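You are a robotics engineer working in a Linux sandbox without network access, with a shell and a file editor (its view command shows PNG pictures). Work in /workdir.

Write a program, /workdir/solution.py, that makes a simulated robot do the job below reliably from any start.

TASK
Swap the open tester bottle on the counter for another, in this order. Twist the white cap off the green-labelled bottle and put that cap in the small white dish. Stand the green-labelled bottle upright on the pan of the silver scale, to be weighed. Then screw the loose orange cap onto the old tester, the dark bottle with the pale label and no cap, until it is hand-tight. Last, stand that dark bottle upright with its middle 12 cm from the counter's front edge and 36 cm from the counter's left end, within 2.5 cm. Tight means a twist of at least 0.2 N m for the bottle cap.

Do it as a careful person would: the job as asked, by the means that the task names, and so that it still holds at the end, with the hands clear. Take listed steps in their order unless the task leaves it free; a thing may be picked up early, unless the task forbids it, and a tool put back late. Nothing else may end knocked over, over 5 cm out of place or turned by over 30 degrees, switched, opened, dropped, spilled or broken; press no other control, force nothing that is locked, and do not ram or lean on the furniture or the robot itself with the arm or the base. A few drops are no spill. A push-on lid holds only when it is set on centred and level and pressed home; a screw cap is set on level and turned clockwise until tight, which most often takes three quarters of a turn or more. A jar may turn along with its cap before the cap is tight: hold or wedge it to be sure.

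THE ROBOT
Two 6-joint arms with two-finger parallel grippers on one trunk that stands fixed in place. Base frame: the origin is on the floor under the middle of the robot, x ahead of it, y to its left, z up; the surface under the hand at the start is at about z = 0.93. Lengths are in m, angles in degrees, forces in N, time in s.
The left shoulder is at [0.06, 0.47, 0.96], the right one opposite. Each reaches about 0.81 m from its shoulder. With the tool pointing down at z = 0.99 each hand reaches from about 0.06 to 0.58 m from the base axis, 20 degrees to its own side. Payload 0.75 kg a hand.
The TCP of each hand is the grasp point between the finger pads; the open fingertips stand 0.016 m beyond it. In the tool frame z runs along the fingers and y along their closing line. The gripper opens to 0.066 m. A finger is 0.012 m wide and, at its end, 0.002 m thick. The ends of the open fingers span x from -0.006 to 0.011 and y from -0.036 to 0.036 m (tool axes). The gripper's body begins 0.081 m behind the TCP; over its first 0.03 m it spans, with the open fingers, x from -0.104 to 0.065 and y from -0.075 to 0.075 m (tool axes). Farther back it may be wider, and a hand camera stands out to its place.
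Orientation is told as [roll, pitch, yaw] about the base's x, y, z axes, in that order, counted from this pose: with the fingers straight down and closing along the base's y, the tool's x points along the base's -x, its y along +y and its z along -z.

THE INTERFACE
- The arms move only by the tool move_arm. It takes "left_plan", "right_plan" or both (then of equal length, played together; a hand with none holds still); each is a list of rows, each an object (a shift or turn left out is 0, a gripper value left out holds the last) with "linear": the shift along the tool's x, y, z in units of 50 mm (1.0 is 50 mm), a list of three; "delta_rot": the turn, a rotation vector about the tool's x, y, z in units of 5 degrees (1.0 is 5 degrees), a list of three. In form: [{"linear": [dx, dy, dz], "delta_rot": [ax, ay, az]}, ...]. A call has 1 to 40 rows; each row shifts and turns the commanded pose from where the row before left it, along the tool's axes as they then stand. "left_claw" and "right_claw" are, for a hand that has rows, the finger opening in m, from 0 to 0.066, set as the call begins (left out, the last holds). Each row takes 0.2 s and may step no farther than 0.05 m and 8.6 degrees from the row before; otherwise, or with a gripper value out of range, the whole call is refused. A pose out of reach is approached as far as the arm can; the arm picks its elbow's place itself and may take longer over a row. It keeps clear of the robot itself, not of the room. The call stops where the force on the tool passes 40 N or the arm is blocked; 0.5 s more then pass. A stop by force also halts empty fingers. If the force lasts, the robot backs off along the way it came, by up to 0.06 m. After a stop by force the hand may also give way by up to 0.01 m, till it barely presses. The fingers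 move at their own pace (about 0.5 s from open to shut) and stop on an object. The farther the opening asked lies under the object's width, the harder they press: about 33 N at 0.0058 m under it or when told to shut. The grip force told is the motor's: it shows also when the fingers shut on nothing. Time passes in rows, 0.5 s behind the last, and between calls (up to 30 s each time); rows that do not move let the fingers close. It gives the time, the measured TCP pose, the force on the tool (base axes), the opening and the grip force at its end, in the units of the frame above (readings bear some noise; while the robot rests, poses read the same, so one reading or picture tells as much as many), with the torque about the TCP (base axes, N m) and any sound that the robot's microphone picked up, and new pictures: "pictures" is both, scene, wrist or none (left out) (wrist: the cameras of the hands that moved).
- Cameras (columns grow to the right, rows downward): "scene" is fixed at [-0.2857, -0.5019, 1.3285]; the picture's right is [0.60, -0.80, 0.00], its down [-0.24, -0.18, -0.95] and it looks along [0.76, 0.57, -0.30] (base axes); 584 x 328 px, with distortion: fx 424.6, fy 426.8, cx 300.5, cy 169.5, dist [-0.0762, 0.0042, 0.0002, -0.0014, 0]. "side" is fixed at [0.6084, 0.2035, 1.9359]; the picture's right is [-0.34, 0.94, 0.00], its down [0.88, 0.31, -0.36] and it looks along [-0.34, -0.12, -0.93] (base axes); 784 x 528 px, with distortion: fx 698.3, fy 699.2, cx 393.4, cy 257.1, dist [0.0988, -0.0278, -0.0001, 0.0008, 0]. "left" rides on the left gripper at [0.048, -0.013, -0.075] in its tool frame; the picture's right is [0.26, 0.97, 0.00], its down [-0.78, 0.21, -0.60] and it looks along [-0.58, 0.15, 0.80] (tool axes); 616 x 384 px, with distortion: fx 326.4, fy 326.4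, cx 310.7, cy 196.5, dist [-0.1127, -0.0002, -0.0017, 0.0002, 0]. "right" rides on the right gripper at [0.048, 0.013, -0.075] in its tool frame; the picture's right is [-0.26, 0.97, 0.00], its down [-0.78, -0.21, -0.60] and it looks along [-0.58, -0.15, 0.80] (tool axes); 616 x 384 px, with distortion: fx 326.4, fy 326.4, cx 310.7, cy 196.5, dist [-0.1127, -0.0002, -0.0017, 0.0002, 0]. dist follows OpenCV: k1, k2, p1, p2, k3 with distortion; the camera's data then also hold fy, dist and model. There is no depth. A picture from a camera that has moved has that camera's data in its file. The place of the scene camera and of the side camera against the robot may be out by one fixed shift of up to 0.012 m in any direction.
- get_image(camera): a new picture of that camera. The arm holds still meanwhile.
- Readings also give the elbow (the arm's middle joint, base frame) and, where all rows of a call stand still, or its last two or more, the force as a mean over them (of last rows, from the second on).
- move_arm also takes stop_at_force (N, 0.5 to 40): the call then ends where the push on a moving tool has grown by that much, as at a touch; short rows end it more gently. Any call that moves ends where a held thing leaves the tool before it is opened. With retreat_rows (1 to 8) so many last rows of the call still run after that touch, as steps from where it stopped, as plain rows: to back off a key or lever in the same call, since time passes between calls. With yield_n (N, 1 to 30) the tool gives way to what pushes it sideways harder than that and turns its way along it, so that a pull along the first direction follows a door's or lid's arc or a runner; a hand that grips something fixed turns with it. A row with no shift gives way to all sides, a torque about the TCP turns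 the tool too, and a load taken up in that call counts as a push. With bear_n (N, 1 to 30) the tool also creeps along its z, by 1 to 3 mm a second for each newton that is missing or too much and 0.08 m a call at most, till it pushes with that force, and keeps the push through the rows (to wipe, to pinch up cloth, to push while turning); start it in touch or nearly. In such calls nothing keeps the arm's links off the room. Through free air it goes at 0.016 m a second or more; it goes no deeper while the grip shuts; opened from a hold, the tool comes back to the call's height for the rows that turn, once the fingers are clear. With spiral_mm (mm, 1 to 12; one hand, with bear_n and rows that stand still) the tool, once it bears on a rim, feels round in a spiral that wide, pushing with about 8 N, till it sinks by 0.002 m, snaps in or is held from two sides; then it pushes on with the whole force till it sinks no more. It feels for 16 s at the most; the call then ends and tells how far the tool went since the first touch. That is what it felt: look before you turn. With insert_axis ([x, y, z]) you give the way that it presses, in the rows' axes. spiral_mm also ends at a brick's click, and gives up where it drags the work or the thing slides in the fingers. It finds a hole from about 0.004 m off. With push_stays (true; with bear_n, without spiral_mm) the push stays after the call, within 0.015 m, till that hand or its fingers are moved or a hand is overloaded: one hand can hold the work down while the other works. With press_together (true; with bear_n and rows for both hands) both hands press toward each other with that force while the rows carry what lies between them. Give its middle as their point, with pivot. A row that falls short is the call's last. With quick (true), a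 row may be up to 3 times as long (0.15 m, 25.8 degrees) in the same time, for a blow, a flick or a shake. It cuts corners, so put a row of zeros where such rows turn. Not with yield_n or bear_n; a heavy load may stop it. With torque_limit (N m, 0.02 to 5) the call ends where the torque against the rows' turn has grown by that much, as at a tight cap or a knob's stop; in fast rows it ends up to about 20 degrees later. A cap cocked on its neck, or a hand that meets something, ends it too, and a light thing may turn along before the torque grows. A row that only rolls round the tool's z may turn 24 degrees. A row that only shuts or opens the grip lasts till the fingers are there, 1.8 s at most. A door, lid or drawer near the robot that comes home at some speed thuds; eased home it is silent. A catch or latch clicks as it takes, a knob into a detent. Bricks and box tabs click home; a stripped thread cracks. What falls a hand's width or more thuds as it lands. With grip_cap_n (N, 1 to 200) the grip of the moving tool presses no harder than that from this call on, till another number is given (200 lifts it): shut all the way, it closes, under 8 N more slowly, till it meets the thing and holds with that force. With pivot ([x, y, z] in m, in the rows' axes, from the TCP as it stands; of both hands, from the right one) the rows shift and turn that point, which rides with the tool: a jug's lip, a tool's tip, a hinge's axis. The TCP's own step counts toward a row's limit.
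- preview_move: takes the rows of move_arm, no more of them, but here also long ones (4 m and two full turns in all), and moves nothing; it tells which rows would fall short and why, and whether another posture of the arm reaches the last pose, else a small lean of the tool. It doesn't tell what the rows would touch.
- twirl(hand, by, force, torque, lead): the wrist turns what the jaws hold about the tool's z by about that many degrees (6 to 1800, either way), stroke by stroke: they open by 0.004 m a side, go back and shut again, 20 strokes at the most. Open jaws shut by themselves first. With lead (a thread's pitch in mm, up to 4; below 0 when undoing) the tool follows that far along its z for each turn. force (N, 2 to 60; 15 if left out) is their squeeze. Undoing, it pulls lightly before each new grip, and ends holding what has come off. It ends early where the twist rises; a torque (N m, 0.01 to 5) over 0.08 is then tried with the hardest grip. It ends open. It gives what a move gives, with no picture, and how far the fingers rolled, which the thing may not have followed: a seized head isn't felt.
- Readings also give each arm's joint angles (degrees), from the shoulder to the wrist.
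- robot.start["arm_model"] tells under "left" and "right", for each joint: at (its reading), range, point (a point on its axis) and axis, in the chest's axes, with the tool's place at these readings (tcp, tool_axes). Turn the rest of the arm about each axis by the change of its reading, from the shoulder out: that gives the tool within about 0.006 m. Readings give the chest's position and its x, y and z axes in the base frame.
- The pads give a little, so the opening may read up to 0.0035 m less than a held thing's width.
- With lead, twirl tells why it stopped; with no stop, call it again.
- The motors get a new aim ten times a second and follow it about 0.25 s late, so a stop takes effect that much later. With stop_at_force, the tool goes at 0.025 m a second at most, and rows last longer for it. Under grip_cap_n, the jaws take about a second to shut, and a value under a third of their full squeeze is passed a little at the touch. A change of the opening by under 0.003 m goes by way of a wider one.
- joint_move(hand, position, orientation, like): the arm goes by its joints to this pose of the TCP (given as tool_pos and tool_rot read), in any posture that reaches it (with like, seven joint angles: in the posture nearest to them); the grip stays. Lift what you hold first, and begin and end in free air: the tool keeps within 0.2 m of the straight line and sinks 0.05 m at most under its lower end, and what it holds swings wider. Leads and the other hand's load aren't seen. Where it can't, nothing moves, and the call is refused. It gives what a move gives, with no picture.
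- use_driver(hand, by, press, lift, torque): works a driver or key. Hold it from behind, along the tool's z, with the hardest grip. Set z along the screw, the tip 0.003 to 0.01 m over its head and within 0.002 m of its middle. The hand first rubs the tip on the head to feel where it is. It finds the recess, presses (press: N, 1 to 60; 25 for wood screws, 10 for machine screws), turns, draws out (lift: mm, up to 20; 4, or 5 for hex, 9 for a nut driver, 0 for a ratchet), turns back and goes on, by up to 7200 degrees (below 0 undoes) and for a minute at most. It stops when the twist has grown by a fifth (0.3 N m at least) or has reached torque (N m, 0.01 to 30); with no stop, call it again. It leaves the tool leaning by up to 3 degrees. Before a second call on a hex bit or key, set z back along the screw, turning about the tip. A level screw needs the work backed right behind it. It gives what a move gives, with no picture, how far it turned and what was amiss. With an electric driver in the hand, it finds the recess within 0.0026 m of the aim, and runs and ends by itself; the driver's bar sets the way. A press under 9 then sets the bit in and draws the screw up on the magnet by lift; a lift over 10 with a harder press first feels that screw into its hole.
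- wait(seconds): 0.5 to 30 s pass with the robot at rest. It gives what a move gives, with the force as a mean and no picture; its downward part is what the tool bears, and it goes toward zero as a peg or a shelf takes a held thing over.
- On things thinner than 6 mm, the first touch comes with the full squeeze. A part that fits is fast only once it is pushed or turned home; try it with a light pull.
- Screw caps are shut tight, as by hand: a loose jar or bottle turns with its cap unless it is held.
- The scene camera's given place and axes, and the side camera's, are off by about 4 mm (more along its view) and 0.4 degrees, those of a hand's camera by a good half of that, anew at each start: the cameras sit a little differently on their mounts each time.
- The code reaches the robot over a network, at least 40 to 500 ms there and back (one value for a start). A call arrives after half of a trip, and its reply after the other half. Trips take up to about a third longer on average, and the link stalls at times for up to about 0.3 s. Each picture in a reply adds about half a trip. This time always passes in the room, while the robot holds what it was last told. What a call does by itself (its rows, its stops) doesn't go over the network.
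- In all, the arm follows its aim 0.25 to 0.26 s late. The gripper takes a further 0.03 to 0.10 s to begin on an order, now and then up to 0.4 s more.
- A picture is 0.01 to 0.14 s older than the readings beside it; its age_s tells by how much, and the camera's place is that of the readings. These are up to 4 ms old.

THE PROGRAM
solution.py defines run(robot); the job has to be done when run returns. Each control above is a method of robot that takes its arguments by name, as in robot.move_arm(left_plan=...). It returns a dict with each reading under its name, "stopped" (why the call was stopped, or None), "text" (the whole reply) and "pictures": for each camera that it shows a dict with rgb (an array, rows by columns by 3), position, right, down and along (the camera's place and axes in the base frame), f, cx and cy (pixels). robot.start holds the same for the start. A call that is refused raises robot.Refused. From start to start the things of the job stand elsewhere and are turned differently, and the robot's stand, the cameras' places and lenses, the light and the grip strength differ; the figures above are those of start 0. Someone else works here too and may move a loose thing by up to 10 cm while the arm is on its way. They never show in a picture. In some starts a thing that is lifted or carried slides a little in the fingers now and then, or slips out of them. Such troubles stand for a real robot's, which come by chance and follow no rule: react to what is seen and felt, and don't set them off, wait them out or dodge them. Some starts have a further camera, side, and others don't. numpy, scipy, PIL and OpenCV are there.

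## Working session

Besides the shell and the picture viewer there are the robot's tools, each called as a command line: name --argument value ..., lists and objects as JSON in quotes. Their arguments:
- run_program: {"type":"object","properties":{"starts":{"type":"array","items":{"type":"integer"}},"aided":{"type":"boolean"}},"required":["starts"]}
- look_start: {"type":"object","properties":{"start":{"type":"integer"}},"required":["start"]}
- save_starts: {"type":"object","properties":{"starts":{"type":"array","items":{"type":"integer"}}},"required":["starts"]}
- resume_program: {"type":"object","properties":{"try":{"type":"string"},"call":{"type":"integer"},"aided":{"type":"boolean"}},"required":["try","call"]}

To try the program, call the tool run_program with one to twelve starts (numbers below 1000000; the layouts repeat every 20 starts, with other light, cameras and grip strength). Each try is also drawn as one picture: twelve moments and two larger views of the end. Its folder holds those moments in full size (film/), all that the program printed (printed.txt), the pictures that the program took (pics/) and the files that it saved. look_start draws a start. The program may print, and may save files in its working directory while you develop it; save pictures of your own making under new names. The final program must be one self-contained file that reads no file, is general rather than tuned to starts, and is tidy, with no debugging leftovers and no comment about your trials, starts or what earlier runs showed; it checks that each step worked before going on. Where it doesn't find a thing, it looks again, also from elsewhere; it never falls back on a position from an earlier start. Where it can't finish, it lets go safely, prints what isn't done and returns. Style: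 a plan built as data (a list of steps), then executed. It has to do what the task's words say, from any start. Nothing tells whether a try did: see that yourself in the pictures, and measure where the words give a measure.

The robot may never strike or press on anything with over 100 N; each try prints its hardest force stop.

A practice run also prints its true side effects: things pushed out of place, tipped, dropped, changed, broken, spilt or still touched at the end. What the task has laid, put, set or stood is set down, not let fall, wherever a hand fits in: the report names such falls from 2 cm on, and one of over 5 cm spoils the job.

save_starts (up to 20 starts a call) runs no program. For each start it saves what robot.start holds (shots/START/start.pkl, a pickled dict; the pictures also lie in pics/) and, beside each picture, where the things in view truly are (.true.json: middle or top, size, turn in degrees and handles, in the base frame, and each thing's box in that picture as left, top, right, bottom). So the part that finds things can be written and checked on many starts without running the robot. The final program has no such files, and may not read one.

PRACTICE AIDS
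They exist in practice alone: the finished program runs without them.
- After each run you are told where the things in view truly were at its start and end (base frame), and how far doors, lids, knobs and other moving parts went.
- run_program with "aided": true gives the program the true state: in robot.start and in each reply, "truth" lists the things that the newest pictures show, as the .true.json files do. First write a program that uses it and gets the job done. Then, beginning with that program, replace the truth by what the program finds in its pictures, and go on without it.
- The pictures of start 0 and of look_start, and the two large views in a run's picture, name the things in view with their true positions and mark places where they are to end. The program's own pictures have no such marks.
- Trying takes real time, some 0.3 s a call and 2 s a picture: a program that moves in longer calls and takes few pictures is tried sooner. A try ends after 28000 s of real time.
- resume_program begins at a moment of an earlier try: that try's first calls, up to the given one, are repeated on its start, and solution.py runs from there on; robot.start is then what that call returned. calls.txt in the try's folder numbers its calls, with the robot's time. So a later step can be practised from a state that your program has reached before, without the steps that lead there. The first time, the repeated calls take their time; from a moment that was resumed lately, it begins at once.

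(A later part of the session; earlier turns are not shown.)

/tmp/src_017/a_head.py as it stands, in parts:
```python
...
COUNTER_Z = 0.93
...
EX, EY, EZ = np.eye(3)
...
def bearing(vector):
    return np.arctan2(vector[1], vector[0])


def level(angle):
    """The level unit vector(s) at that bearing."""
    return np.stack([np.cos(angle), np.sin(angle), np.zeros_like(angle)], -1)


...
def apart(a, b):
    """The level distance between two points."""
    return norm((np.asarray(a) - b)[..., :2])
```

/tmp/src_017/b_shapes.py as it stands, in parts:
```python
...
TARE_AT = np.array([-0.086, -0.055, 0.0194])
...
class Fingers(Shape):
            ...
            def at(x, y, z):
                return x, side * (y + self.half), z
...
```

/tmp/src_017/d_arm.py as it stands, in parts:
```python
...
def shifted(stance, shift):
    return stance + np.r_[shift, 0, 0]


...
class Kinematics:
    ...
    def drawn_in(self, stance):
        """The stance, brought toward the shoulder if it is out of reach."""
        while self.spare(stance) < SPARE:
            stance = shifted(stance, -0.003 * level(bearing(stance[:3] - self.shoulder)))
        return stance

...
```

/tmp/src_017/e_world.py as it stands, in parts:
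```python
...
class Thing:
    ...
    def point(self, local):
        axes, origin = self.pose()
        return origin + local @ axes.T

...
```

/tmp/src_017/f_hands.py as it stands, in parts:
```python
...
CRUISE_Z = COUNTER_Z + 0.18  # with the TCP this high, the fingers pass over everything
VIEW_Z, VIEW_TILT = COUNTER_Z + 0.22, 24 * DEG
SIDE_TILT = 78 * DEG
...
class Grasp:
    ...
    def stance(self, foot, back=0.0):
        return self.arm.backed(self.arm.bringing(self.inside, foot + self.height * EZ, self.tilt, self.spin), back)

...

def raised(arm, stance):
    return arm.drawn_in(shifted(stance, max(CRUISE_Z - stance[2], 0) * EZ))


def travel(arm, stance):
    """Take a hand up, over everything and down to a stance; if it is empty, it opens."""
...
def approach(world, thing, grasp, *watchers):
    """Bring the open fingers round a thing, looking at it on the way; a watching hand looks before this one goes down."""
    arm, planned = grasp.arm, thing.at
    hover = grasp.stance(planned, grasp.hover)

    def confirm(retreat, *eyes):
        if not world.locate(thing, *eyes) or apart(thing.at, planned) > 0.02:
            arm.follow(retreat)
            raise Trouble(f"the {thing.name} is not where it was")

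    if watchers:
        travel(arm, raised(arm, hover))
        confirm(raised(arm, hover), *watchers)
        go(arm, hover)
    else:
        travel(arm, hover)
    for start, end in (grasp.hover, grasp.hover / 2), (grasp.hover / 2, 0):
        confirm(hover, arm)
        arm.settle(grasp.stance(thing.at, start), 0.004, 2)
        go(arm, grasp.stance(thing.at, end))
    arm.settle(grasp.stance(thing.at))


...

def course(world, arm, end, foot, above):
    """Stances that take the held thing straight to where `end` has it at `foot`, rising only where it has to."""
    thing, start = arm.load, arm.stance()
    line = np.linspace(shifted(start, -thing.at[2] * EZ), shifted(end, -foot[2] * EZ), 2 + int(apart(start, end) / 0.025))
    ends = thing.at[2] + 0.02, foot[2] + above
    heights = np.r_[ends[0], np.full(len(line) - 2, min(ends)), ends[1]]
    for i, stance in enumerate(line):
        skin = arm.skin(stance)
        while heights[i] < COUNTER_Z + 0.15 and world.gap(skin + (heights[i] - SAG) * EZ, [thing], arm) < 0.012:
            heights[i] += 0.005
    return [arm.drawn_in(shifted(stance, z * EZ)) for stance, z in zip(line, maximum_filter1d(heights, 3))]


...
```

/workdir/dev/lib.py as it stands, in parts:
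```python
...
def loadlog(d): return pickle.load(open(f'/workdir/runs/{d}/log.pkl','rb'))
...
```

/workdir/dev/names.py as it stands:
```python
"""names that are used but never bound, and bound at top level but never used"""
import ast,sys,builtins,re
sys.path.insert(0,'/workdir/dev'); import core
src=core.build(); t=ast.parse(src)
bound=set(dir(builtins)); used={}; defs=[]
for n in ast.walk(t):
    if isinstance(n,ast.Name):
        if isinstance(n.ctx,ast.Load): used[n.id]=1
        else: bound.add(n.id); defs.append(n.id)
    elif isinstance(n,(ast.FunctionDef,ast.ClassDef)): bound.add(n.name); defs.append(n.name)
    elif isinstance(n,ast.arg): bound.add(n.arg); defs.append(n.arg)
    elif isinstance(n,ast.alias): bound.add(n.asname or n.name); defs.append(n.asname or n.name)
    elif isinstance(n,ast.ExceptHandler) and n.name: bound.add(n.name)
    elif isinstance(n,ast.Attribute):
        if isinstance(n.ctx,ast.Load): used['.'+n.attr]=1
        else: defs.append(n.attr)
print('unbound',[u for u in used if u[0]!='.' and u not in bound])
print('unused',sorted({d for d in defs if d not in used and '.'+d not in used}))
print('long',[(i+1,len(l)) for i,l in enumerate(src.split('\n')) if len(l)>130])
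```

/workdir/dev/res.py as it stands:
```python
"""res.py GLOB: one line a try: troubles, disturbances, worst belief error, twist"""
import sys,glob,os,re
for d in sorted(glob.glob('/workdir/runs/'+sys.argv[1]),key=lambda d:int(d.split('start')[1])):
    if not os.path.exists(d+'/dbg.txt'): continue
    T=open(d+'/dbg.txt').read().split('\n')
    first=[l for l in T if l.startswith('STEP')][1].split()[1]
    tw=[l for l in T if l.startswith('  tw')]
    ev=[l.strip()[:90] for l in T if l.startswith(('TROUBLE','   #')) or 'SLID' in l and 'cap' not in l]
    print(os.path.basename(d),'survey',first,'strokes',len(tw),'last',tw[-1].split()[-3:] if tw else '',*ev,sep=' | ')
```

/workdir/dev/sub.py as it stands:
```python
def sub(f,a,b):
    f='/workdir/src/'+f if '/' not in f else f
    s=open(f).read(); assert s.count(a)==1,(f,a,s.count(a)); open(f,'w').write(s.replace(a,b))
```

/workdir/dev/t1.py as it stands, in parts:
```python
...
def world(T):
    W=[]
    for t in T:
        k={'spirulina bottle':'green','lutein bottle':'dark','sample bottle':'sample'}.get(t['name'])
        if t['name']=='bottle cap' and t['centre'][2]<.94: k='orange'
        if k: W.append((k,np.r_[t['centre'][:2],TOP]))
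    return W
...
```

run_program --starts '[40,41,42,43,44,45,46,47,48,49]' --aided true

```text
start 40: the program ran to its end; ended at 471 s after 264 calls; force stops 0; side effects: none; picture: runs/017_start40/film.png
truly, at the start (base frame, m): spirulina bottle middle [0.45, -0.06, 0.974], turned -90.0 degrees; bottle cap middle [0.45, -0.06, 1.013], turned -90.0 degrees; sample dish middle [0.396, -0.262, 0.947], turned 54.0 degrees; scale pan top [0.498, 0.12, 0.948], turned -90.0 degrees; lutein bottle middle [0.56, -0.1, 0.979], turned -90.0 degrees; stocking counter top [0.61, -0.501, 0.93], turned -90.0 degrees; bottle cap middle [0.57, -0.21, 0.936], turned -90.0 degrees; scale tare button middle [0.394, 0.065, 0.949], slid to -0.0 (shut 0.0, open 0.002); bottle cap middle [0.545, -0.45, 1.036], turned -30.0 degrees; collagen bottle middle [0.545, -0.45, 0.987], turned -30.0 degrees; bottle cap middle [0.675, -0.18, 1.008], turned 66.0 degrees; bottle cap middle [0.67, -0.33, 1.008], turned -80.0 degrees; sample bottle middle [0.675, -0.18, 0.971], turned 66.0 degrees
truly, at the end (base frame, m): spirulina bottle middle [0.502, 0.119, 0.992], turned -53.0 degrees; bottle cap middle [0.396, -0.263, 0.946], turned 146.0 degrees; sample dish middle [0.396, -0.262, 0.947], turned 54.0 degrees; scale pan top [0.498, 0.12, 0.948], turned -90.0 degrees; lutein bottle middle [0.349, -0.1, 0.979], turned -64.0 degrees; stocking counter top [0.61, -0.501, 0.93], turned -90.0 degrees; bottle cap middle [0.545, -0.45, 1.036], turned -30.0 degrees; bottle cap middle [0.349, -0.1, 1.025], turned 145.0 degrees; collagen bottle middle [0.545, -0.45, 0.987], turned -30.0 degrees; scale middle [0.48, 0.12, 0.939], turned -90.0 degrees; bottle cap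 middle [0.56, -0.58, 1.016], turned -15.0 degrees; scale tare button middle [0.394, 0.065, 0.949], slid to -0.0 (shut 0.0, open 0.002); calcium bottle middle [0.56, -0.58, 0.976], turned -15.0 degrees; bottle cap middle [0.64, -0.49, 1.008], turned 40.0 degrees; bottle cap middle [0.67, -0.33, 1.008], turned -80.0 degrees; vitamin bottle middle [0.64, -0.49, 0.971], turned 40.0 degrees
truly, parts that move: scale tare button slides from 0 (shut) to 2 (open) mm: -0 at the start, -0 to -0 on the way, -0 at the end; spray bottle trigger turns from 0 (shut) to 20 (open) degrees: -0 at the start, -0 to -0 on the way, -0 at the end; printer power switch turns from -12 (shut) to 12 (open) degrees: 12 at the start, 12 to 12 on the way, 12 at the end; print button slides from 0 (shut) to 3 (open) mm: -0 at the start, -0 to -0 on the way, -0 at the end; cards drawer slides from 0 (shut) to 400 (open) mm: 0 at the start, 0 to 0 on the way, 0 at the end
Done.
calls 265 pics 61 cpu 47

start 41: the program ran to its end; ended at 476 s after 278 calls; force stops 0; side effects: none; picture: runs/017_start41/film.png
truly, at the start (base frame, m): spirulina bottle middle [0.45, -0.11, 0.974], turned -90.0 degrees; bottle cap middle [0.45, -0.11, 1.013], turned -90.0 degrees; sample dish middle [0.429, -0.285, 0.947], turned -2.0 degrees; scale pan top [0.498, 0.07, 0.948], turned -90.0 degrees; lutein bottle middle [0.552, -0.138, 0.979], turned 135.0 degrees; bottle cap middle [0.545, -0.5, 1.036], turned -30.0 degrees; bottle cap middle [0.57, -0.26, 0.936], turned -90.0 degrees; collagen bottle middle [0.545, -0.5, 0.987], turned -30.0 degrees; scale tare button middle [0.394, 0.015, 0.949], slid to -0.0 (shut 0.0, open 0.002); bottle cap middle [0.675, -0.23, 1.008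], turned 66.0 degrees; bottle cap middle [0.67, -0.38, 1.008], turned -80.0 degrees; sample bottle middle [0.675, -0.23, 0.971], turned 66.0 degrees; sample bottle middle [0.67, -0.38, 0.971], turned -80.0 degrees
truly, at the end (base frame, m): spirulina bottle middle [0.499, 0.069, 0.992], turned -49.0 degrees; bottle cap middle [0.43, -0.284, 0.946], turned 147.0 degrees; sample dish middle [0.429, -0.285, 0.947], turned -2.0 degrees; scale pan top [0.498, 0.07, 0.948], turned -90.0 degrees; lutein bottle middle [0.348, -0.151, 0.979], turned 161.0 degrees; bottle cap middle [0.348, -0.151, 1.025], turned 148.0 degrees; bottle cap middle [0.545, -0.5, 1.036], turned -30.0 degrees; collagen bottle middle [0.545, -0.5, 0.987], turned -30.0 degrees; scale middle [0.48, 0.07, 0.939], turned -90.0 degrees; bottle cap middle [0.56, -0.63, 1.016], turned -15.0 degrees; bottle cap middle [0.67, -0.38, 1.008], turned -80.0 degrees; scale tare button middle [0.394, 0.015, 0.949], slid to -0.0 (shut 0.0, open 0.002); bottle cap middle [0.64, -0.54, 1.008], turned 40.0 degrees; calcium bottle middle [0.56, -0.63, 0.976], turned -15.0 degrees; sample bottle middle [0.67, -0.38, 0.971], turned -80.0 degrees; bottle cap middle [0.675, -0.23, 1.008], turned 66.0 degrees
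truly, parts that move: scale tare button slides from 0 (shut) to 2 (open) mm: -0 at the start, -0 to -0 on the way, -0 at the end; spray bottle trigger turns from 0 (shut) to 20 (open) degrees: -0 at the start, -0 to -0 on the way, -0 at the end; printer power switch turns from -12 (shut) to 12 (open) degrees: 12 at the start, 12 to 12 on the way, 12 at the end; print button slides from 0 (shut) to 3 (open) mm: -0 at the start, -0 to -0 on the way, -0 at the end; cards drawer slides from 0 (shut) to 400 (open) mm: 0 at the start, 0 to 0 on the way, 0 at the end; printer lid turns from 0 (shut) to 105 (open) degrees: -0 at the start, -0 to -0 on the way, -0 at the end
Done.
calls 279 pics 59 cpu 47

start 42: the program ran to its end; ended at 460 s after 264 calls; force stops 0; side effects: none; picture: runs/017_start42/film.png
truly, at the start (base frame, m): spirulina bottle middle [0.5, -0.11, 0.974], turned -90.0 degrees; bottle cap middle [0.5, -0.11, 1.013], turned -90.0 degrees; sample dish middle [0.557, -0.359, 0.947], turned 116.0 degrees; scale pan top [0.548, 0.07, 0.948], turned -90.0 degrees; lutein bottle middle [0.596, -0.142, 0.979], turned 124.0 degrees; stocking counter top [0.66, -0.552, 0.93], turned -90.0 degrees; scale tare button middle [0.444, 0.015, 0.949], slid to -0.0 (shut 0.0, open 0.002); bottle cap middle [0.62, -0.26, 0.936], turned -90.0 degrees; bottle cap middle [0.595, -0.5, 1.036], turned -30.0 degrees
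truly, at the end (base frame, m): spirulina bottle middle [0.551, 0.07, 0.992], turned -52.0 degrees; bottle cap middle [0.558, -0.359, 0.946], turned 162.0 degrees; sample dish middle [0.557, -0.359, 0.947], turned 116.0 degrees; scale pan top [0.548, 0.07, 0.948], turned -90.0 degrees; lutein bottle middle [0.4, -0.151, 0.979], turned 148.0 degrees; stocking counter top [0.66, -0.552, 0.93], turned -90.0 degrees; bottle cap middle [0.4, -0.151, 1.025], turned 149.0 degrees; bottle cap middle [0.595, -0.5, 1.036], turned -30.0 degrees; collagen bottle middle [0.595, -0.5, 0.987], turned -30.0 degrees; scale tare button middle [0.444, 0.015, 0.949], slid to -0.0 (shut 0.0, open 0.002); scale middle [0.53, 0.07, 0.939], turned -90.0 degrees; bottle cap middle [0.61, -0.63, 1.016], turned -15.0 degrees; bottle cap middle [0.72, -0.38, 1.008], turned -80.0 degrees; calcium bottle middle [0.61, -0.63, 0.976], turned -15.0 degrees; bottle cap middle [0.69, -0.54, 1.008], turned 40.0 degrees
truly, parts that move: scale tare button slides from 0 (shut) to 2 (open) mm: -0 at the start, -0 to -0 on the way, -0 at the end; spray bottle trigger turns from 0 (shut) to 20 (open) degrees: -0 at the start, -0 to -0 on the way, -0 at the end; printer power switch turns from -12 (shut) to 12 (open) degrees: 12 at the start, 12 to 12 on the way, 12 at the end; print button slides from 0 (shut) to 3 (open) mm: -0 at the start, -0 to -0 on the way, -0 at the end; cards drawer slides from 0 (shut) to 400 (open) mm: 0 at the start, 0 to 0 on the way, 0 at the end
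Done.
calls 265 pics 59 cpu 43

start 43: the program ran to its end; ended at 626 s after 299 calls; force stops 0; side effects: none; picture: runs/017_start43/film.png
truly, at the start (base frame, m): spirulina bottle middle [0.45, -0.16, 0.974], turned -90.0 degrees; bottle cap middle [0.45, -0.16, 1.013], turned -90.0 degrees; sample dish middle [0.32, -0.306, 0.947], turned 12.0 degrees; scale pan top [0.498, 0.02, 0.948], turned -90.0 degrees; lutein bottle middle [0.559, -0.19, 0.979], turned 11.0 degrees; stocking counter top [0.61, -0.602, 0.93], turned -90.0 degrees; scale tare button middle [0.394, -0.035, 0.949], slid to -0.0 (shut 0.0, open 0.002); bottle cap middle [0.57, -0.31, 0.936], turned -90.0 degrees; scale middle [0.48, 0.02, 0.939], turned -90.0 degrees; bottle cap middle [0.675, -0.28, 1.008], turned 66.0 degrees; bottle cap middle [0.545, -0.55, 1.036], turned -30.0 degrees
truly, at the end (base frame, m): spirulina bottle middle [0.5, 0.016, 0.992], turned -49.0 degrees; bottle cap middle [0.32, -0.306, 0.946], turned 153.0 degrees; sample dish middle [0.32, -0.306, 0.947], turned 12.0 degrees; scale pan top [0.498, 0.02, 0.948], turned -90.0 degrees; lutein bottle middle [0.349, -0.2, 0.979], turned 39.0 degrees; stocking counter top [0.61, -0.602, 0.93], turned -90.0 degrees; bottle cap middle [0.349, -0.2, 1.025], turned 152.0 degrees; bottle cap middle [0.545, -0.55, 1.036], turned -30.0 degrees; collagen bottle middle [0.545, -0.55, 0.987], turned -30.0 degrees; scale tare button middle [0.394, -0.035, 0.949], slid to -0.0 (shut 0.0, open 0.002); bottle cap middle [0.67, -0.43, 1.008], turned -80.0 degrees; bottle cap middle [0.675, -0.28, 1.008], turned 66.0 degrees; sample bottle middle [0.67, -0.43, 0.971], turned -80.0 degrees;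 sample bottle middle [0.675, -0.28, 0.971], turned 66.0 degrees; bottle cap middle [0.56, -0.68, 1.016], turned -15.0 degrees; scale middle [0.48, 0.02, 0.939], turned -90.0 degrees
truly, parts that move: scale tare button slides from 0 (shut) to 2 (open) mm: -0 at the start, -0 to 0.5 on the way, -0 at the end; spray bottle trigger turns from 0 (shut) to 20 (open) degrees: -0 at the start, -0 to -0 on the way, -0 at the end; printer power switch turns from -12 (shut) to 12 (open) degrees: 12 at the start, 12 to 12 on the way, 12 at the end; print button slides from 0 (shut) to 3 (open) mm: -0 at the start, -0 to -0 on the way, -0 at the end; cards drawer slides from 0 (shut) to 400 (open) mm: 0 at the start, 0 to 0 on the way, 0 at the end
Trouble with 'stand the green-labelled bottle on the pan': the green-labelled bottle slipped out of the fingers.
Done.
calls 300 pics 62 cpu 47

start 44: the program ran to its end; ended at 470 s after 275 calls; force stops 0; side effects: none; picture: runs/017_start44/film.png
truly, at the start (base frame, m): spirulina bottle middle [0.45, -0.06, 0.974], turned -90.0 degrees; bottle cap middle [0.45, -0.06, 1.013], turned -90.0 degrees; sample dish middle [0.455, -0.277, 0.947], turned 2.0 degrees; scale pan top [0.498, 0.12, 0.948], turned -90.0 degrees; lutein bottle middle [0.541, -0.097, 0.979], turned 114.0 degrees; stocking counter top [0.61, -0.501, 0.93], turned -90.0 degrees; scale tare button middle [0.394, 0.065, 0.949], slid to -0.0 (shut 0.0, open 0.002); bottle cap middle [0.57, -0.21, 0.936], turned -90.0 degrees; scale middle [0.48, 0.12, 0.939], turned -90.0 degrees; bottle cap middle [0.545, -0.45, 1.036], turned -30.0 degrees; bottle cap middle [0.675, -0.18, 1.008], turned 66.0 degrees
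truly, at the end (base frame, m): spirulina bottle middle [0.5, 0.121, 0.992], turned -57.0 degrees; bottle cap middle [0.454, -0.277, 0.946], turned 139.0 degrees; sample dish middle [0.455, -0.277, 0.947], turned 2.0 degrees; scale pan top [0.498, 0.12, 0.948], turned -90.0 degrees; lutein bottle middle [0.351, -0.1, 0.979], turned 139.0 degrees; stocking counter top [0.61, -0.501, 0.93], turned -90.0 degrees; bottle cap middle [0.545, -0.45, 1.036], turned -30.0 degrees; bottle cap middle [0.351, -0.1, 1.025], turned 146.0 degrees; collagen bottle middle [0.545, -0.45, 0.987], turned -30.0 degrees; bottle cap middle [0.56, -0.58, 1.016], turned -15.0 degrees; scale middle [0.48, 0.12, 0.939], turned -90.0 degrees; scale tare button middle [0.394, 0.065, 0.949], slid to -0.0 (shut 0.0, open 0.002); calcium bottle middle [0.56, -0.58, 0.976], turned -15.0 degrees; bottle cap middle [0.64, -0.49, 1.008], turned 40.0 degrees; bottle cap middle [0.67, -0.33, 1.008], turned -80.0 degrees; vitamin bottle middle [0.64, -0.49, 0.971], turned 40.0 degrees
truly, parts that move: scale tare button slides from 0 (shut) to 2 (open) mm: -0 at the start, -0 to -0 on the way, -0 at the end; spray bottle trigger turns from 0 (shut) to 20 (open) degrees: -0 at the start, -0 to -0 on the way, -0 at the end; printer power switch turns from -12 (shut) to 12 (open) degrees: 12 at the start, 12 to 12 on the way, 12 at the end; print button slides from 0 (shut) to 3 (open) mm: -0 at the start, -0 to -0 on the way, -0 at the end; cards drawer slides from 0 (shut) to 400 (open) mm: 0 at the start, 0 to 0 on the way, 0 at the end
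Done.
calls 276 pics 61 cpu 46

start 45: the program ran to its end; ended at 476 s after 269 calls; force stops 0; side effects: none; picture: runs/017_start45/film.png
truly, at the start (base frame, m): spirulina bottle middle [0.45, -0.11, 0.974], turned -90.0 degrees; bottle cap middle [0.45, -0.11, 1.013], turned -90.0 degrees; sample dish middle [0.397, -0.266, 0.947], turned -6.0 degrees; scale pan top [0.498, 0.07, 0.948], turned -90.0 degrees; lutein bottle middle [0.542, -0.151, 0.979], turned -19.0 degrees; bottle cap middle [0.57, -0.26, 0.936], turned -90.0 degrees; collagen bottle middle [0.545, -0.5, 0.987], turned -30.0 degrees; scale tare button middle [0.394, 0.015, 0.949], slid to -0.0 (shut 0.0, open 0.002); bottle cap middle [0.675, -0.23, 1.008], turned 66.0 degrees; bottle cap middle [0.67, -0.38, 1.008], turned -80.0 degrees; sample bottle middle [0.675, -0.23, 0.971], turned 66.0 degrees; sample bottle middle [0.67, -0.38, 0.971], turned -80.0 degrees; scale middle [0.48, 0.07, 0.939], turned -90.0 degrees
truly, at the end (base frame, m): spirulina bottle middle [0.501, 0.07, 0.992], turned -49.0 degrees; bottle cap middle [0.396, -0.266, 0.946], turned 149.0 degrees; sample dish middle [0.397, -0.266, 0.947], turned -6.0 degrees; scale pan top [0.498, 0.07, 0.948], turned -90.0 degrees; lutein bottle middle [0.35, -0.151, 0.979], turned 7.0 degrees; stocking counter top [0.61, -0.552, 0.93], turned -90.0 degrees; bottle cap middle [0.35, -0.151, 1.025], turned 151.0 degrees; bottle cap middle [0.545, -0.5, 1.036], turned -30.0 degrees; collagen bottle middle [0.545, -0.5, 0.987], turned -30.0 degrees; bottle cap middle [0.56, -0.63, 1.016], turned -15.0 degrees; bottle cap middle [0.67, -0.38, 1.008], turned -80.0 degrees; scale middle [0.48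, 0.07, 0.939], turned -90.0 degrees; scale tare button middle [0.394, 0.015, 0.949], slid to -0.0 (shut 0.0, open 0.002); sample bottle middle [0.67, -0.38, 0.971], turned -80.0 degrees; calcium bottle middle [0.56, -0.63, 0.976], turned -15.0 degrees; bottle cap middle [0.675, -0.23, 1.008], turned 66.0 degrees
truly, parts that move: scale tare button slides from 0 (shut) to 2 (open) mm: -0 at the start, -0 to -0 on the way, -0 at the end; spray bottle trigger turns from 0 (shut) to 20 (open) degrees: -0 at the start, -0 to -0 on the way, -0 at the end; printer power switch turns from -12 (shut) to 12 (open) degrees: 12 at the start, 12 to 12 on the way, 12 at the end; print button slides from 0 (shut) to 3 (open) mm: -0 at the start, -0 to -0 on the way, -0 at the end; cards drawer slides from 0 (shut) to 400 (open) mm: 0 at the start, 0 to 0 on the way, 0 at the end
Done.
calls 270 pics 59 cpu 46

start 46: the program ran to its end; ended at 500 s after 264 calls; force stops 0; side effects: none; picture: runs/017_start46/film.png
truly, at the start (base frame, m): spirulina bottle middle [0.5, -0.11, 0.974], turned -90.0 degrees; bottle cap middle [0.5, -0.11, 1.013], turned -90.0 degrees; sample dish middle [0.556, -0.363, 0.947], turned 79.0 degrees; scale pan top [0.548, 0.07, 0.948], turned -90.0 degrees; lutein bottle middle [0.615, -0.146, 0.979], turned -105.0 degrees; stocking counter top [0.66, -0.551, 0.93], turned -90.0 degrees; scale tare button middle [0.444, 0.015, 0.949], slid to -0.0 (shut 0.0, open 0.002); bottle cap middle [0.62, -0.26, 0.936], turned -90.0 degrees; scale middle [0.53, 0.07, 0.939], turned -90.0 degrees; bottle cap middle [0.595, -0.5, 1.036], turned -30.0 degrees
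truly, at the end (base frame, m): spirulina bottle middle [0.548, 0.07, 0.992], turned -52.0 degrees; bottle cap middle [0.555, -0.365, 0.946], turned 161.0 degrees; sample dish middle [0.556, -0.363, 0.947], turned 79.0 degrees; scale pan top [0.548, 0.07, 0.948], turned -90.0 degrees; lutein bottle middle [0.401, -0.15, 0.979], turned -81.0 degrees; stocking counter top [0.66, -0.551, 0.93], turned -90.0 degrees; bottle cap middle [0.401, -0.15, 1.025], turned 147.0 degrees; bottle cap middle [0.595, -0.5, 1.036], turned -30.0 degrees; collagen bottle middle [0.595, -0.5, 0.987], turned -30.0 degrees; scale tare button middle [0.444, 0.015, 0.949], slid to -0.0 (shut 0.0, open 0.002); scale middle [0.53, 0.07, 0.939], turned -90.0 degrees; bottle cap middle [0.61, -0.63, 1.016], turned -15.0 degrees; bottle cap middle [0.72, -0.38, 1.008], turned -80.0 degrees
truly, parts that move: scale tare button slides from 0 (shut) to 2 (open) mm: -0 at the start, -0 to -0 on the way, -0 at the end; spray bottle trigger turns from 0 (shut) to 20 (open) degrees: -0 at the start, -0 to -0 on the way, -0 at the end; printer power switch turns from -12 (shut) to 12 (open) degrees: 12 at the start, 12 to 12 on the way, 12 at the end; print button slides from 0 (shut) to 3 (open) mm: -0 at the start, -0 to -0 on the way, -0 at the end; cards drawer slides from 0 (shut) to 400 (open) mm: 0 at the start, 0 to 0 on the way, 0 at the end
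Done.
calls 265 pics 59 cpu 46

start 47: the program ran to its end; ended at 484 s after 280 calls; force stops 0; side effects: none; picture: runs/017_start47/film.png
truly, at the start (base frame, m): spirulina bottle middle [0.45, 0.24, 0.974], turned -90.0 degrees; bottle cap middle [0.45, 0.24, 1.013], turned -90.0 degrees; sample dish middle [0.464, -0.026, 0.947], turned -163.0 degrees; scale pan top [0.498, 0.42, 0.948], turned -90.0 degrees; lutein bottle middle [0.571, 0.211, 0.979], turned 12.0 degrees; stocking counter top [0.61, -0.201, 0.93], turned -90.0 degrees; scale tare button middle [0.394, 0.365, 0.949], slid to -0.0 (shut 0.0, open 0.002); bottle cap middle [0.54, -0.38, 1.009], turned -60.0 degrees; bottle cap middle [0.535, -0.62, 1.017], turned -70.0 degrees; scale middle [0.48, 0.42, 0.939], turned -90.0 degrees; zinc bottle middle [0.54, -0.38, 0.972], turned -60.0 degrees; fish oil bottle middle [0.535, -0.62, 0.975], turned -70.0 degrees; bottle cap middle [0.56, -0.28, 1.016], turned -15.0 degrees; calcium bottle middle [0.56, -0.28, 0.976], turned -15.0 degrees; bottle cap middle [0.645, -0.37, 1.032], turned 170.0 degrees; bottle cap middle [0.64, -0.59, 1.032], turned -50.0 degrees
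truly, at the end (base frame, m): spirulina bottle middle [0.501, 0.421, 0.992], turned -49.0 degrees; bottle cap middle [0.464, -0.028, 0.946], turned 103.0 degrees; sample dish middle [0.464, -0.028, 0.947], turned -164.0 degrees; scale pan top [0.498, 0.42, 0.948], turned -90.0 degrees; lutein bottle middle [0.349, 0.202, 0.979], turned -14.0 degrees; stocking counter top [0.61, -0.201, 0.93], turned -90.0 degrees; bottle cap middle [0.349, 0.202, 1.025], turned -28.0 degrees; scale tare button middle [0.394, 0.365, 0.949], slid to -0.0 (shut 0.0, open 0.002); bottle cap middle [0.54, -0.38, 1.009], turned -60.0 degrees; scale middle [0.48, 0.42, 0.939], turned -90.0 degrees; zinc bottle middle [0.54, -0.38, 0.972], turned -60.0 degrees; bottle cap middle [0.56, -0.28, 1.016], turned -15.0 degrees; calcium bottle middle [0.56, -0.28, 0.976], turned -15.0 degrees; bottle cap middle [0.545, -0.15, 1.036], turned -30.0 degrees; bottle cap middle [0.645, -0.37, 1.032], turned 170.0 degrees; collagen bottle middle [0.545, -0.15, 0.987], turned -30.0 degrees
truly, parts that move: scale tare button slides from 0 (shut) to 2 (open) mm: -0 at the start, -0 to -0 on the way, -0 at the end; printer power switch turns from -12 (shut) to 12 (open) degrees: 12 at the start, 12 to 12 on the way, 12 at the end; cards drawer slides from 0 (shut) to 400 (open) mm: 0 at the start, 0 to 0 on the way, 0 at the end; print button slides from 0 (shut) to 3 (open) mm: -0 at the start, -0 to -0 on the way, -0 at the end; printer lid turns from 0 (shut) to 105 (open) degrees: -0 at the start, -0 to -0 on the way, -0 at the end; spray bottle trigger turns from 0 (shut) to 20 (open) degrees: -0 at the start, -0 to -0 on the way, -0 at the end
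Done.
calls 281 pics 61 cpu 47

start 48: the program ran to its end; ended at 514 s after 276 calls; force stops 0; side effects: none; picture: runs/017_start48/film.png
truly, at the start (base frame, m): spirulina bottle middle [0.45, -0.16, 0.974], turned -90.0 degrees; bottle cap middle [0.45, -0.16, 1.013], turned -90.0 degrees; sample dish middle [0.409, -0.31, 0.947], turned 177.0 degrees; scale pan top [0.498, 0.02, 0.948], turned -90.0 degrees; lutein bottle middle [0.545, -0.181, 0.979], turned 84.0 degrees; stocking counter top [0.61, -0.602, 0.93], turned -90.0 degrees; scale tare button middle [0.394, -0.035, 0.949], slid to -0.0 (shut 0.0, open 0.002); bottle cap middle [0.57, -0.31, 0.936], turned -90.0 degrees; bottle cap middle [0.545, -0.55, 1.036], turned -30.0 degrees; collagen bottle middle [0.545, -0.55, 0.987], turned -30.0 degrees; bottle cap middle [0.675, -0.28, 1.008], turned 66.0 degrees; bottle cap middle [0.67, -0.43, 1.008], turned -80.0 degrees
truly, at the end (base frame, m): spirulina bottle middle [0.501, 0.021, 0.992], turned -50.0 degrees; bottle cap middle [0.41, -0.309, 0.946], turned 145.0 degrees; sample dish middle [0.409, -0.31, 0.947], turned 177.0 degrees; scale pan top [0.498, 0.02, 0.948], turned -90.0 degrees; lutein bottle middle [0.35, -0.201, 0.979], turned 111.0 degrees; stocking counter top [0.61, -0.602, 0.93], turned -90.0 degrees; bottle cap middle [0.35, -0.201, 1.025], turned 155.0 degrees; bottle cap middle [0.545, -0.55, 1.036], turned -30.0 degrees; collagen bottle middle [0.545, -0.55, 0.987], turned -30.0 degrees; scale tare button middle [0.394, -0.035, 0.949], slid to -0.0 (shut 0.0, open 0.002); bottle cap middle [0.67, -0.43, 1.008], turned -80.0 degrees; bottle cap middle [0.675, -0.28, 1.008], turned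 66.0 degrees; sample bottle middle [0.67, -0.43, 0.971], turned -80.0 degrees; sample bottle middle [0.675, -0.28, 0.971], turned 66.0 degrees; bottle cap middle [0.56, -0.68, 1.016], turned -15.0 degrees; bottle cap middle [0.64, -0.59, 1.008], turned 40.0 degrees
truly, parts that move: scale tare button slides from 0 (shut) to 2 (open) mm: -0 at the start, -0 to -0 on the way, -0 at the end; spray bottle trigger turns from 0 (shut) to 20 (open) degrees: -0 at the start, -0 to -0 on the way, -0 at the end; printer power switch turns from -12 (shut) to 12 (open) degrees: 12 at the start, 12 to 12 on the way, 12 at the end; print button slides from 0 (shut) to 3 (open) mm: -0 at the start, -0 to -0 on the way, -0 at the end; cards drawer slides from 0 (shut) to 400 (open) mm: 0 at the start, 0 to 0 on the way, 0 at the end
Done.
calls 277 pics 59 cpu 45

start 49: the program ran to its end; ended at 479 s after 275 calls; force stops 0; side effects: none; picture: runs/017_start49/film.png
truly, at the start (base frame, m): spirulina bottle middle [0.5, -0.11, 0.974], turned -90.0 degrees; bottle cap middle [0.5, -0.11, 1.013], turned -90.0 degrees; sample dish middle [0.482, -0.323, 0.947], turned 52.0 degrees; scale pan top [0.548, 0.07, 0.948], turned -90.0 degrees; lutein bottle middle [0.592, -0.145, 0.979], turned -141.0 degrees; stocking counter top [0.66, -0.551, 0.93], turned -90.0 degrees; scale tare button middle [0.444, 0.015, 0.949], slid to -0.0 (shut 0.0, open 0.002); bottle cap middle [0.62, -0.26, 0.936], turned -90.0 degrees; bottle cap middle [0.595, -0.5, 1.036], turned -30.0 degrees
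truly, at the end (base frame, m): spirulina bottle middle [0.549, 0.069, 0.992], turned -52.0 degrees; bottle cap middle [0.484, -0.323, 0.946], turned 141.0 degrees; sample dish middle [0.482, -0.323, 0.947], turned 52.0 degrees; scale pan top [0.548, 0.07, 0.948], turned -90.0 degrees; lutein bottle middle [0.398, -0.152, 0.979], turned -117.0 degrees; stocking counter top [0.66, -0.551, 0.93], turned -90.0 degrees; bottle cap middle [0.398, -0.152, 1.025], turned 152.0 degrees; bottle cap middle [0.595, -0.5, 1.036], turned -30.0 degrees; collagen bottle middle [0.595, -0.5, 0.987], turned -30.0 degrees; scale tare button middle [0.444, 0.015, 0.949], slid to -0.0 (shut 0.0, open 0.002); scale middle [0.53, 0.07, 0.939], turned -90.0 degrees; bottle cap middle [0.61, -0.63, 1.016], turned -15.0 degrees; bottle cap middle [0.72, -0.38, 1.008], turned -80.0 degrees; calcium bottle middle [0.61, -0.63, 0.976], turned -15.0 degrees; bottle cap middle [0.69, -0.54, 1.008], turned 40.0 degrees
truly, parts that move: scale tare button slides from 0 (shut) to 2 (open) mm: -0 at the start, -0 to -0 on the way, -0 at the end; spray bottle trigger turns from 0 (shut) to 20 (open) degrees: -0 at the start, -0 to -0 on the way, -0 at the end; printer power switch turns from -12 (shut) to 12 (open) degrees: 12 at the start, 12 to 12 on the way, 12 at the end; print button slides from 0 (shut) to 3 (open) mm: -0 at the start, -0 to -0 on the way, -0 at the end; cards drawer slides from 0 (shut) to 400 (open) mm: 0 at the start, 0 to 0 on the way, 0 at the end
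Done.
calls 276 pics 61 cpu 47
```

```bash
cd /workdir; python3 dev/res.py '017_*'; grep -v '^  tw' runs/017_start43/dbg.txt | cut -c1-150 | grep -A22 "STEP.*on the pan" | head -40; cat dev/tr.py; python3 - <<'EOF'
import sys;sys.path.insert(0,'/workdir/dev')
import lib,numpy as np
L=lib.loadlog('017_start43')
for i in range(108,150):
    n,k,r=L[i]; T={t['name']:t for t in r.get('truth',[])}
    g=T.get('spirulina bottle'); b=T.get('scale tare button')
    print(i,round(r['t']),r['left_tool_pos'],r['left_gripper_width'],g and (g['centre'],g['tilt']),b and {k:v for k,v in b.items() if k in('slid','at','slide','position')}, r['stopped'] and r['stopped'][:40])
print(b)
EOF
```

```text
017_start40 | survey | 37 | strokes | 2 | last | ['0.31', '0.4', '0.45']
017_start41 | survey | 37 | strokes | 2 | last | ['0.36', '0.38', '0.45']
017_start42 | survey | 37 | strokes | 2 | last | ['0.31', '0.37', '0.48']
017_start43 | survey | 37 | strokes | 2 | last | ['0.37', '0.37', '0.43'] | # 118 move_arm None ['heard: click'] | TROUBLE 120 the green-labelled bottle slipped out of the fingers | SLID green-labelled bottle [-4.  8.  0.] 7
017_start44 | survey | 37 | strokes | 2 | last | ['0.37', '0.41', '0.44']
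017_start45 | survey | 37 | strokes | 2 | last | ['0.09', '0.39', '0.42']
017_start46 | survey | 37 | strokes | 2 | last | ['0.36', '0.37', '0.44']
017_start47 | survey | 37 | strokes | 2 | last | ['0.32', '0.37', '0.41'] | SLID green-labelled bottle [  4.  -2. -21.] 1
017_start48 | survey | 37 | strokes | 2 | last | ['0.27', '0.37', '0.44']
017_start49 | survey | 37 | strokes | 2 | last | ['0.24', '0.32', '0.44']
STEP 114 stand the green-labelled bottle on the pan right
  course 115 green l tilt 78 [21, 21, 41, 41, 41, 41, 41, 41, 41, 42, 42]
  look 116 lr gre*^ 1,2,1 | whi* 1,1,0 | dis* 0,1,0 | dar* 2,2,0 | ora* 0,3,0
   # 118 move_arm None ['heard: click']
TROUBLE 120 the green-labelled bottle slipped out of the fingers
STEP 121 see where a thing has got to right
  look 126 r gre* 2,6,-2 t7 | dar* 2,2,0 | ora* 0,3,0
STEP 127 stand the green-labelled bottle on the pan right
  look 129 l gre* 4,-2,-2 t7 | dis* 1,5,0 | dar* 2,2,0 | ora* 1,2,0
  look 132 l gre* 4,-1,-2 t7 | dar* 2,2,0 | ora* 1,2,0
  course 136 green l tilt 30 [42, 43, 43, 43, 43, 43, 43]
  SLID green-labelled bottle [-4.  8.  0.] 7
  look 140 l gre*^ 0,5,-2 t6
  look 147 l gre* 1,3,0 | dar* 2,2,0
STEP 148 see where a thing has got to right
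  look 150 l gre* 1,3,0 | dar* 2,2,0
STEP 151 bring the dark bottle between the hands right
  look 153 r gre* 1,3,0 | dar* 1,2,0 | ora* 0,2,0
  look 155 r dar* 0,1,0 | ora* -1,2,0
  course 163 dark  r tilt 20 [20, 20, 19, 19, 19, 19, 19, 19, 19, 19, 19, 19, 19]
  look 170 r dar*^ -2,0,2
  look 177 r gre* 1,3,0 | dar* 0,2,0
STEP 178 bring the orange cap within reach right
  look 179 r ora* -1,2,0
  look 181 r ora* -1,2,0
  course 185 orang r tilt 15 [19, 19, 19, 19, 19]
  look 188 r ora*^ -1,2,0
  look 194 r ora* -1,2,0
STEP 195 hold the dark bottle right
  look 199 r gre* 1,3,0 | whi* 0,1,0 | dis* 0,1,0 | dar* 0,2,0 | ora* -1,2,0
"""tr.py RUN from to arm: per call arm pose and truth of the small things"""
import sys;sys.path.insert(0,'/workdir/dev')
import lib,numpy as np
L=lib.loadlog(sys.argv[1].replace('s','_start')); last={}
for i in range(1,int(sys.argv[3])+1):
    if i>=len(L): break
    n,k,r=L[i]; ch=[]
    for t in r.get('truth',[]):
        if t['name'] in('spirulina bottle','lutein bottle','sample dish') or t['name']=='bottle cap' and t['size'][0]<.0415 and t['size'][0]>.04 and .0115<t['size'][2]<.0185 and round(t['size'][2]*1e3)!=16:
            key=t['name'][:3]+(str(round(t['size'][2]*1e3)) if t['name'][0]=='b' else ''); v=(t['centre'],t['tilt'])
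            if last.get(key)!=v: ch.append(f"{key}{t['centre']}t{t['tilt']}")
            last[key]=v
    if i<int(sys.argv[2]): continue
    a=k.get('hand') or ('left' if 'left_plan' in k else 'right')
    print(i,r['t'],a[0],len(k.get(a+'_plan',[])),np.round(r[a+'_tool_pos'],3),np.round(r[a+'_tool_rot']).astype(int),r[a+'_gripper_width'],r[a+'_gripper_force'],np.round(r[a+'_ft_force']).astype(int),'P' if r['pictures'] else '',r['stopped'] or '',*ch)
108 261 [0.2876, -0.1063, 0.9937] 0.051 ([0.288, -0.116, 0.975], 0) {} None
109 262 [0.2876, -0.1063, 0.9937] 0.051 ([0.288, -0.116, 0.975], 0) {} None
110 264 [0.2876, -0.1063, 0.9937] 0.051 ([0.288, -0.116, 0.975], 0) {} None
111 266 [0.2875, -0.1063, 0.9937] 0.051 ([0.288, -0.116, 0.975], 0) {} None
112 268 [0.2875, -0.1063, 0.9937] 0.051 ([0.288, -0.116, 0.975], 0) {} None
113 269 [0.2875, -0.1063, 0.9937] 0.051 ([0.288, -0.116, 0.975], 0) {} None
114 272 [0.2875, -0.1064, 0.9937] 0.051 ([0.288, -0.116, 0.975], 0) {} None
115 274 [0.3084, -0.0921, 1.0104] 0.051 ([0.309, -0.102, 0.991], 0) {} None
116 275 [0.3085, -0.0919, 1.0106] 0.051 ([0.309, -0.102, 0.991], 0) {} None
117 278 [0.3496, -0.0651, 1.0303] 0.051 ([0.351, -0.075, 1.011], 1) {} None
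118 281 [0.391, -0.0364, 1.0385] 0.0335 ([0.393, -0.048, 0.994], 1) {} None
119 282 [0.3904, -0.0366, 1.0385] 0.0655 ([0.39, -0.055, 0.994], 7) {} None
120 284 [0.3542, 0.0201, 1.0502] 0.0655 ([0.39, -0.055, 0.994], 7) {} None
121 287 [0.354, 0.0206, 1.0503] 0.0655 ([0.39, -0.055, 0.994], 7) {} None
122 288 [0.3531, 0.0203, 1.116] 0.0655 ([0.39, -0.055, 0.994], 7) {} None
123 292 [0.3003, 0.3491, 1.1686] 0.0655 ([0.39, -0.055, 0.994], 7) {} None
124 293 [0.2965, 0.3524, 1.1481] 0.0655 ([0.39, -0.055, 0.994], 7) {} None
125 296 [0.2963, 0.3527, 1.1477] 0.0655 ([0.39, -0.055, 0.994], 7) {} None
126 297 [0.2963, 0.3527, 1.1476] 0.0655 ([0.39, -0.055, 0.994], 7) {} None
127 301 [0.2958, 0.353, 1.1474] 0.0655 ([0.39, -0.055, 0.994], 7) {} None
128 305 [0.358, -0.0093, 1.1084] 0.0655 ([0.39, -0.055, 0.994], 7) {} None
129 306 [0.3579, -0.0092, 1.1079] 0.0655 ([0.39, -0.055, 0.994], 7) {} None
130 308 [0.3597, -0.0183, 1.1007] 0.0655 ([0.39, -0.055, 0.994], 7) {} None
131 310 [0.3758, -0.0397, 1.0577] 0.0655 ([0.39, -0.055, 0.994], 7) {} None
132 311 [0.376, -0.0399, 1.058] 0.0655 ([0.39, -0.055, 0.994], 7) {} None
133 313 [0.3892, -0.0602, 1.0161] 0.0655 ([0.39, -0.055, 0.994], 7) {} None
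134 314 [0.3899, -0.0605, 1.0125] 0.0655 ([0.39, -0.055, 0.994], 7) {} None
135 316 [0.3898, -0.0604, 1.0121] 0.0512 ([0.391, -0.055, 0.994], 6) {} None
136 318 [0.4046, -0.049, 1.0353] 0.0512 ([0.406, -0.044, 1.016], 6) {} None
137 320 [0.4423, -0.0211, 1.0345] 0.0512 ([0.443, -0.016, 1.016], 7) {} None
138 322 [0.4772, 0.0048, 1.034] 0.0512 ([0.477, 0.01, 1.015], 6) {} None
139 324 [0.4938, 0.0186, 1.0348] 0.0512 ([0.494, 0.023, 1.016], 6) {} None
140 325 [0.494, 0.0185, 1.0349] 0.0512 ([0.494, 0.023, 1.016], 6) {} None
141 327 [0.4991, 0.0097, 1.0237] 0.0512 ([0.499, 0.014, 1.005], 6) {} None
142 328 [0.4985, 0.0073, 1.0133] 0.0512 ([0.499, 0.012, 0.994], 6) {} None
143 330 [0.4987, 0.0076, 1.0131] 0.0512 ([0.499, 0.012, 0.994], 5) {} None
144 331 [0.4994, 0.0074, 1.0129] 0.0512 ([0.499, 0.011, 0.994], 5) {} None
145 333 [0.499, 0.0074, 1.0112] 0.066 ([0.5, 0.016, 0.992], 0) {} None
146 335 [0.4636, 0.0447, 1.0937] 0.066 ([0.5, 0.016, 0.992], 0) {} None
147 336 [0.4633, 0.0449, 1.0937] 0.066 ([0.5, 0.016, 0.992], 0) {} None
148 341 [0.2984, 0.3526, 1.1506] 0.066 ([0.5, 0.016, 0.992], 0) {} None
149 344 [0.3677, 0.1336, 1.1533] 0.066 ([0.5, 0.016, 0.992], 0) {} None
{'name': 'scale tare button', 'centre': [0.394, -0.035, 0.949], 'handles': [[0.394, -0.035, 0.951]], 'moves': 'slides', 'axis': [0.0, 0.0, -1.0], 'now': -0.0, 'shut_open': [0.0, 0.002]}
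```

```bash
cd /workdir && cat > /tmp/e4.py <<'EOF'
import sys;sys.path.insert(0,'/workdir/dev')
from sub import sub
sub('f_hands.py','''def course(world, arm, end, foot, above):
    """Stances that take the held thing straight to where `end` has it at `foot`, rising only where it has to."""
    thing, start = arm.load, arm.stance()
    line = np.linspace(shifted(start, -thing.at[2] * EZ), shifted(end, -foot[2] * EZ), 2 + int(apart(start, end) / 0.025))
''','''def detour(world, track):
    """The least sideways shifts of a straight track that keep a carried thing from passing over the scale's key."""
    bow = np.outer(np.sin(np.linspace(0, np.pi, len(track))), level(bearing(track[-1] - track[0]) + np.pi / 2))
    bends = sorted(np.linspace(-0.07, 0.07, 15), key=abs)
    return bow * next((bend for bend in bends if apart(track + bend * bow, world.scale.point(TARE_AT)).min() > 0.048), 0)


def course(world, arm, end, foot, above):
    """Stances that take the held thing to where `end` has it at `foot`, rising only where it has to."""
    thing, start = arm.load, arm.stance()
    line = np.linspace(shifted(start, -thing.at[2] * EZ), shifted(end, -foot[2] * EZ), 2 + int(apart(start, end) / 0.025))
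    line[:, :3] += detour(world, np.linspace(thing.at, foot, len(line)))
''')
sub('f_hands.py','''def raised(arm, stance):
    return arm.drawn_in(shifted(stance, max(CRUISE_Z - stance[2], 0) * EZ))
''','''def raised(arm, stance, height=CRUISE_Z):
    return arm.drawn_in(shifted(stance, max(height - stance[2], 0) * EZ))
''')
sub('f_hands.py','''        travel(arm, raised(arm, hover))
        confirm(raised(arm, hover), *watchers)
''','''        travel(arm, raised(arm, hover, SKIM_Z))
        confirm(raised(arm, hover), *watchers)
''')
sub('f_hands.py','''VIEW_Z, VIEW_TILT =''','''SKIM_Z = COUNTER_Z + 0.135  # and this high, level fingers are just above the bottles
VIEW_Z, VIEW_TILT =''')
EOF
python3 /tmp/e4.py && python3 dev/mk.py all && python3 dev/names.py && python3 dev/mk.py all hooks harness && cp -r src /tmp/src_018
```

```text
unbound []
unused ['_', 'run']
long []
```

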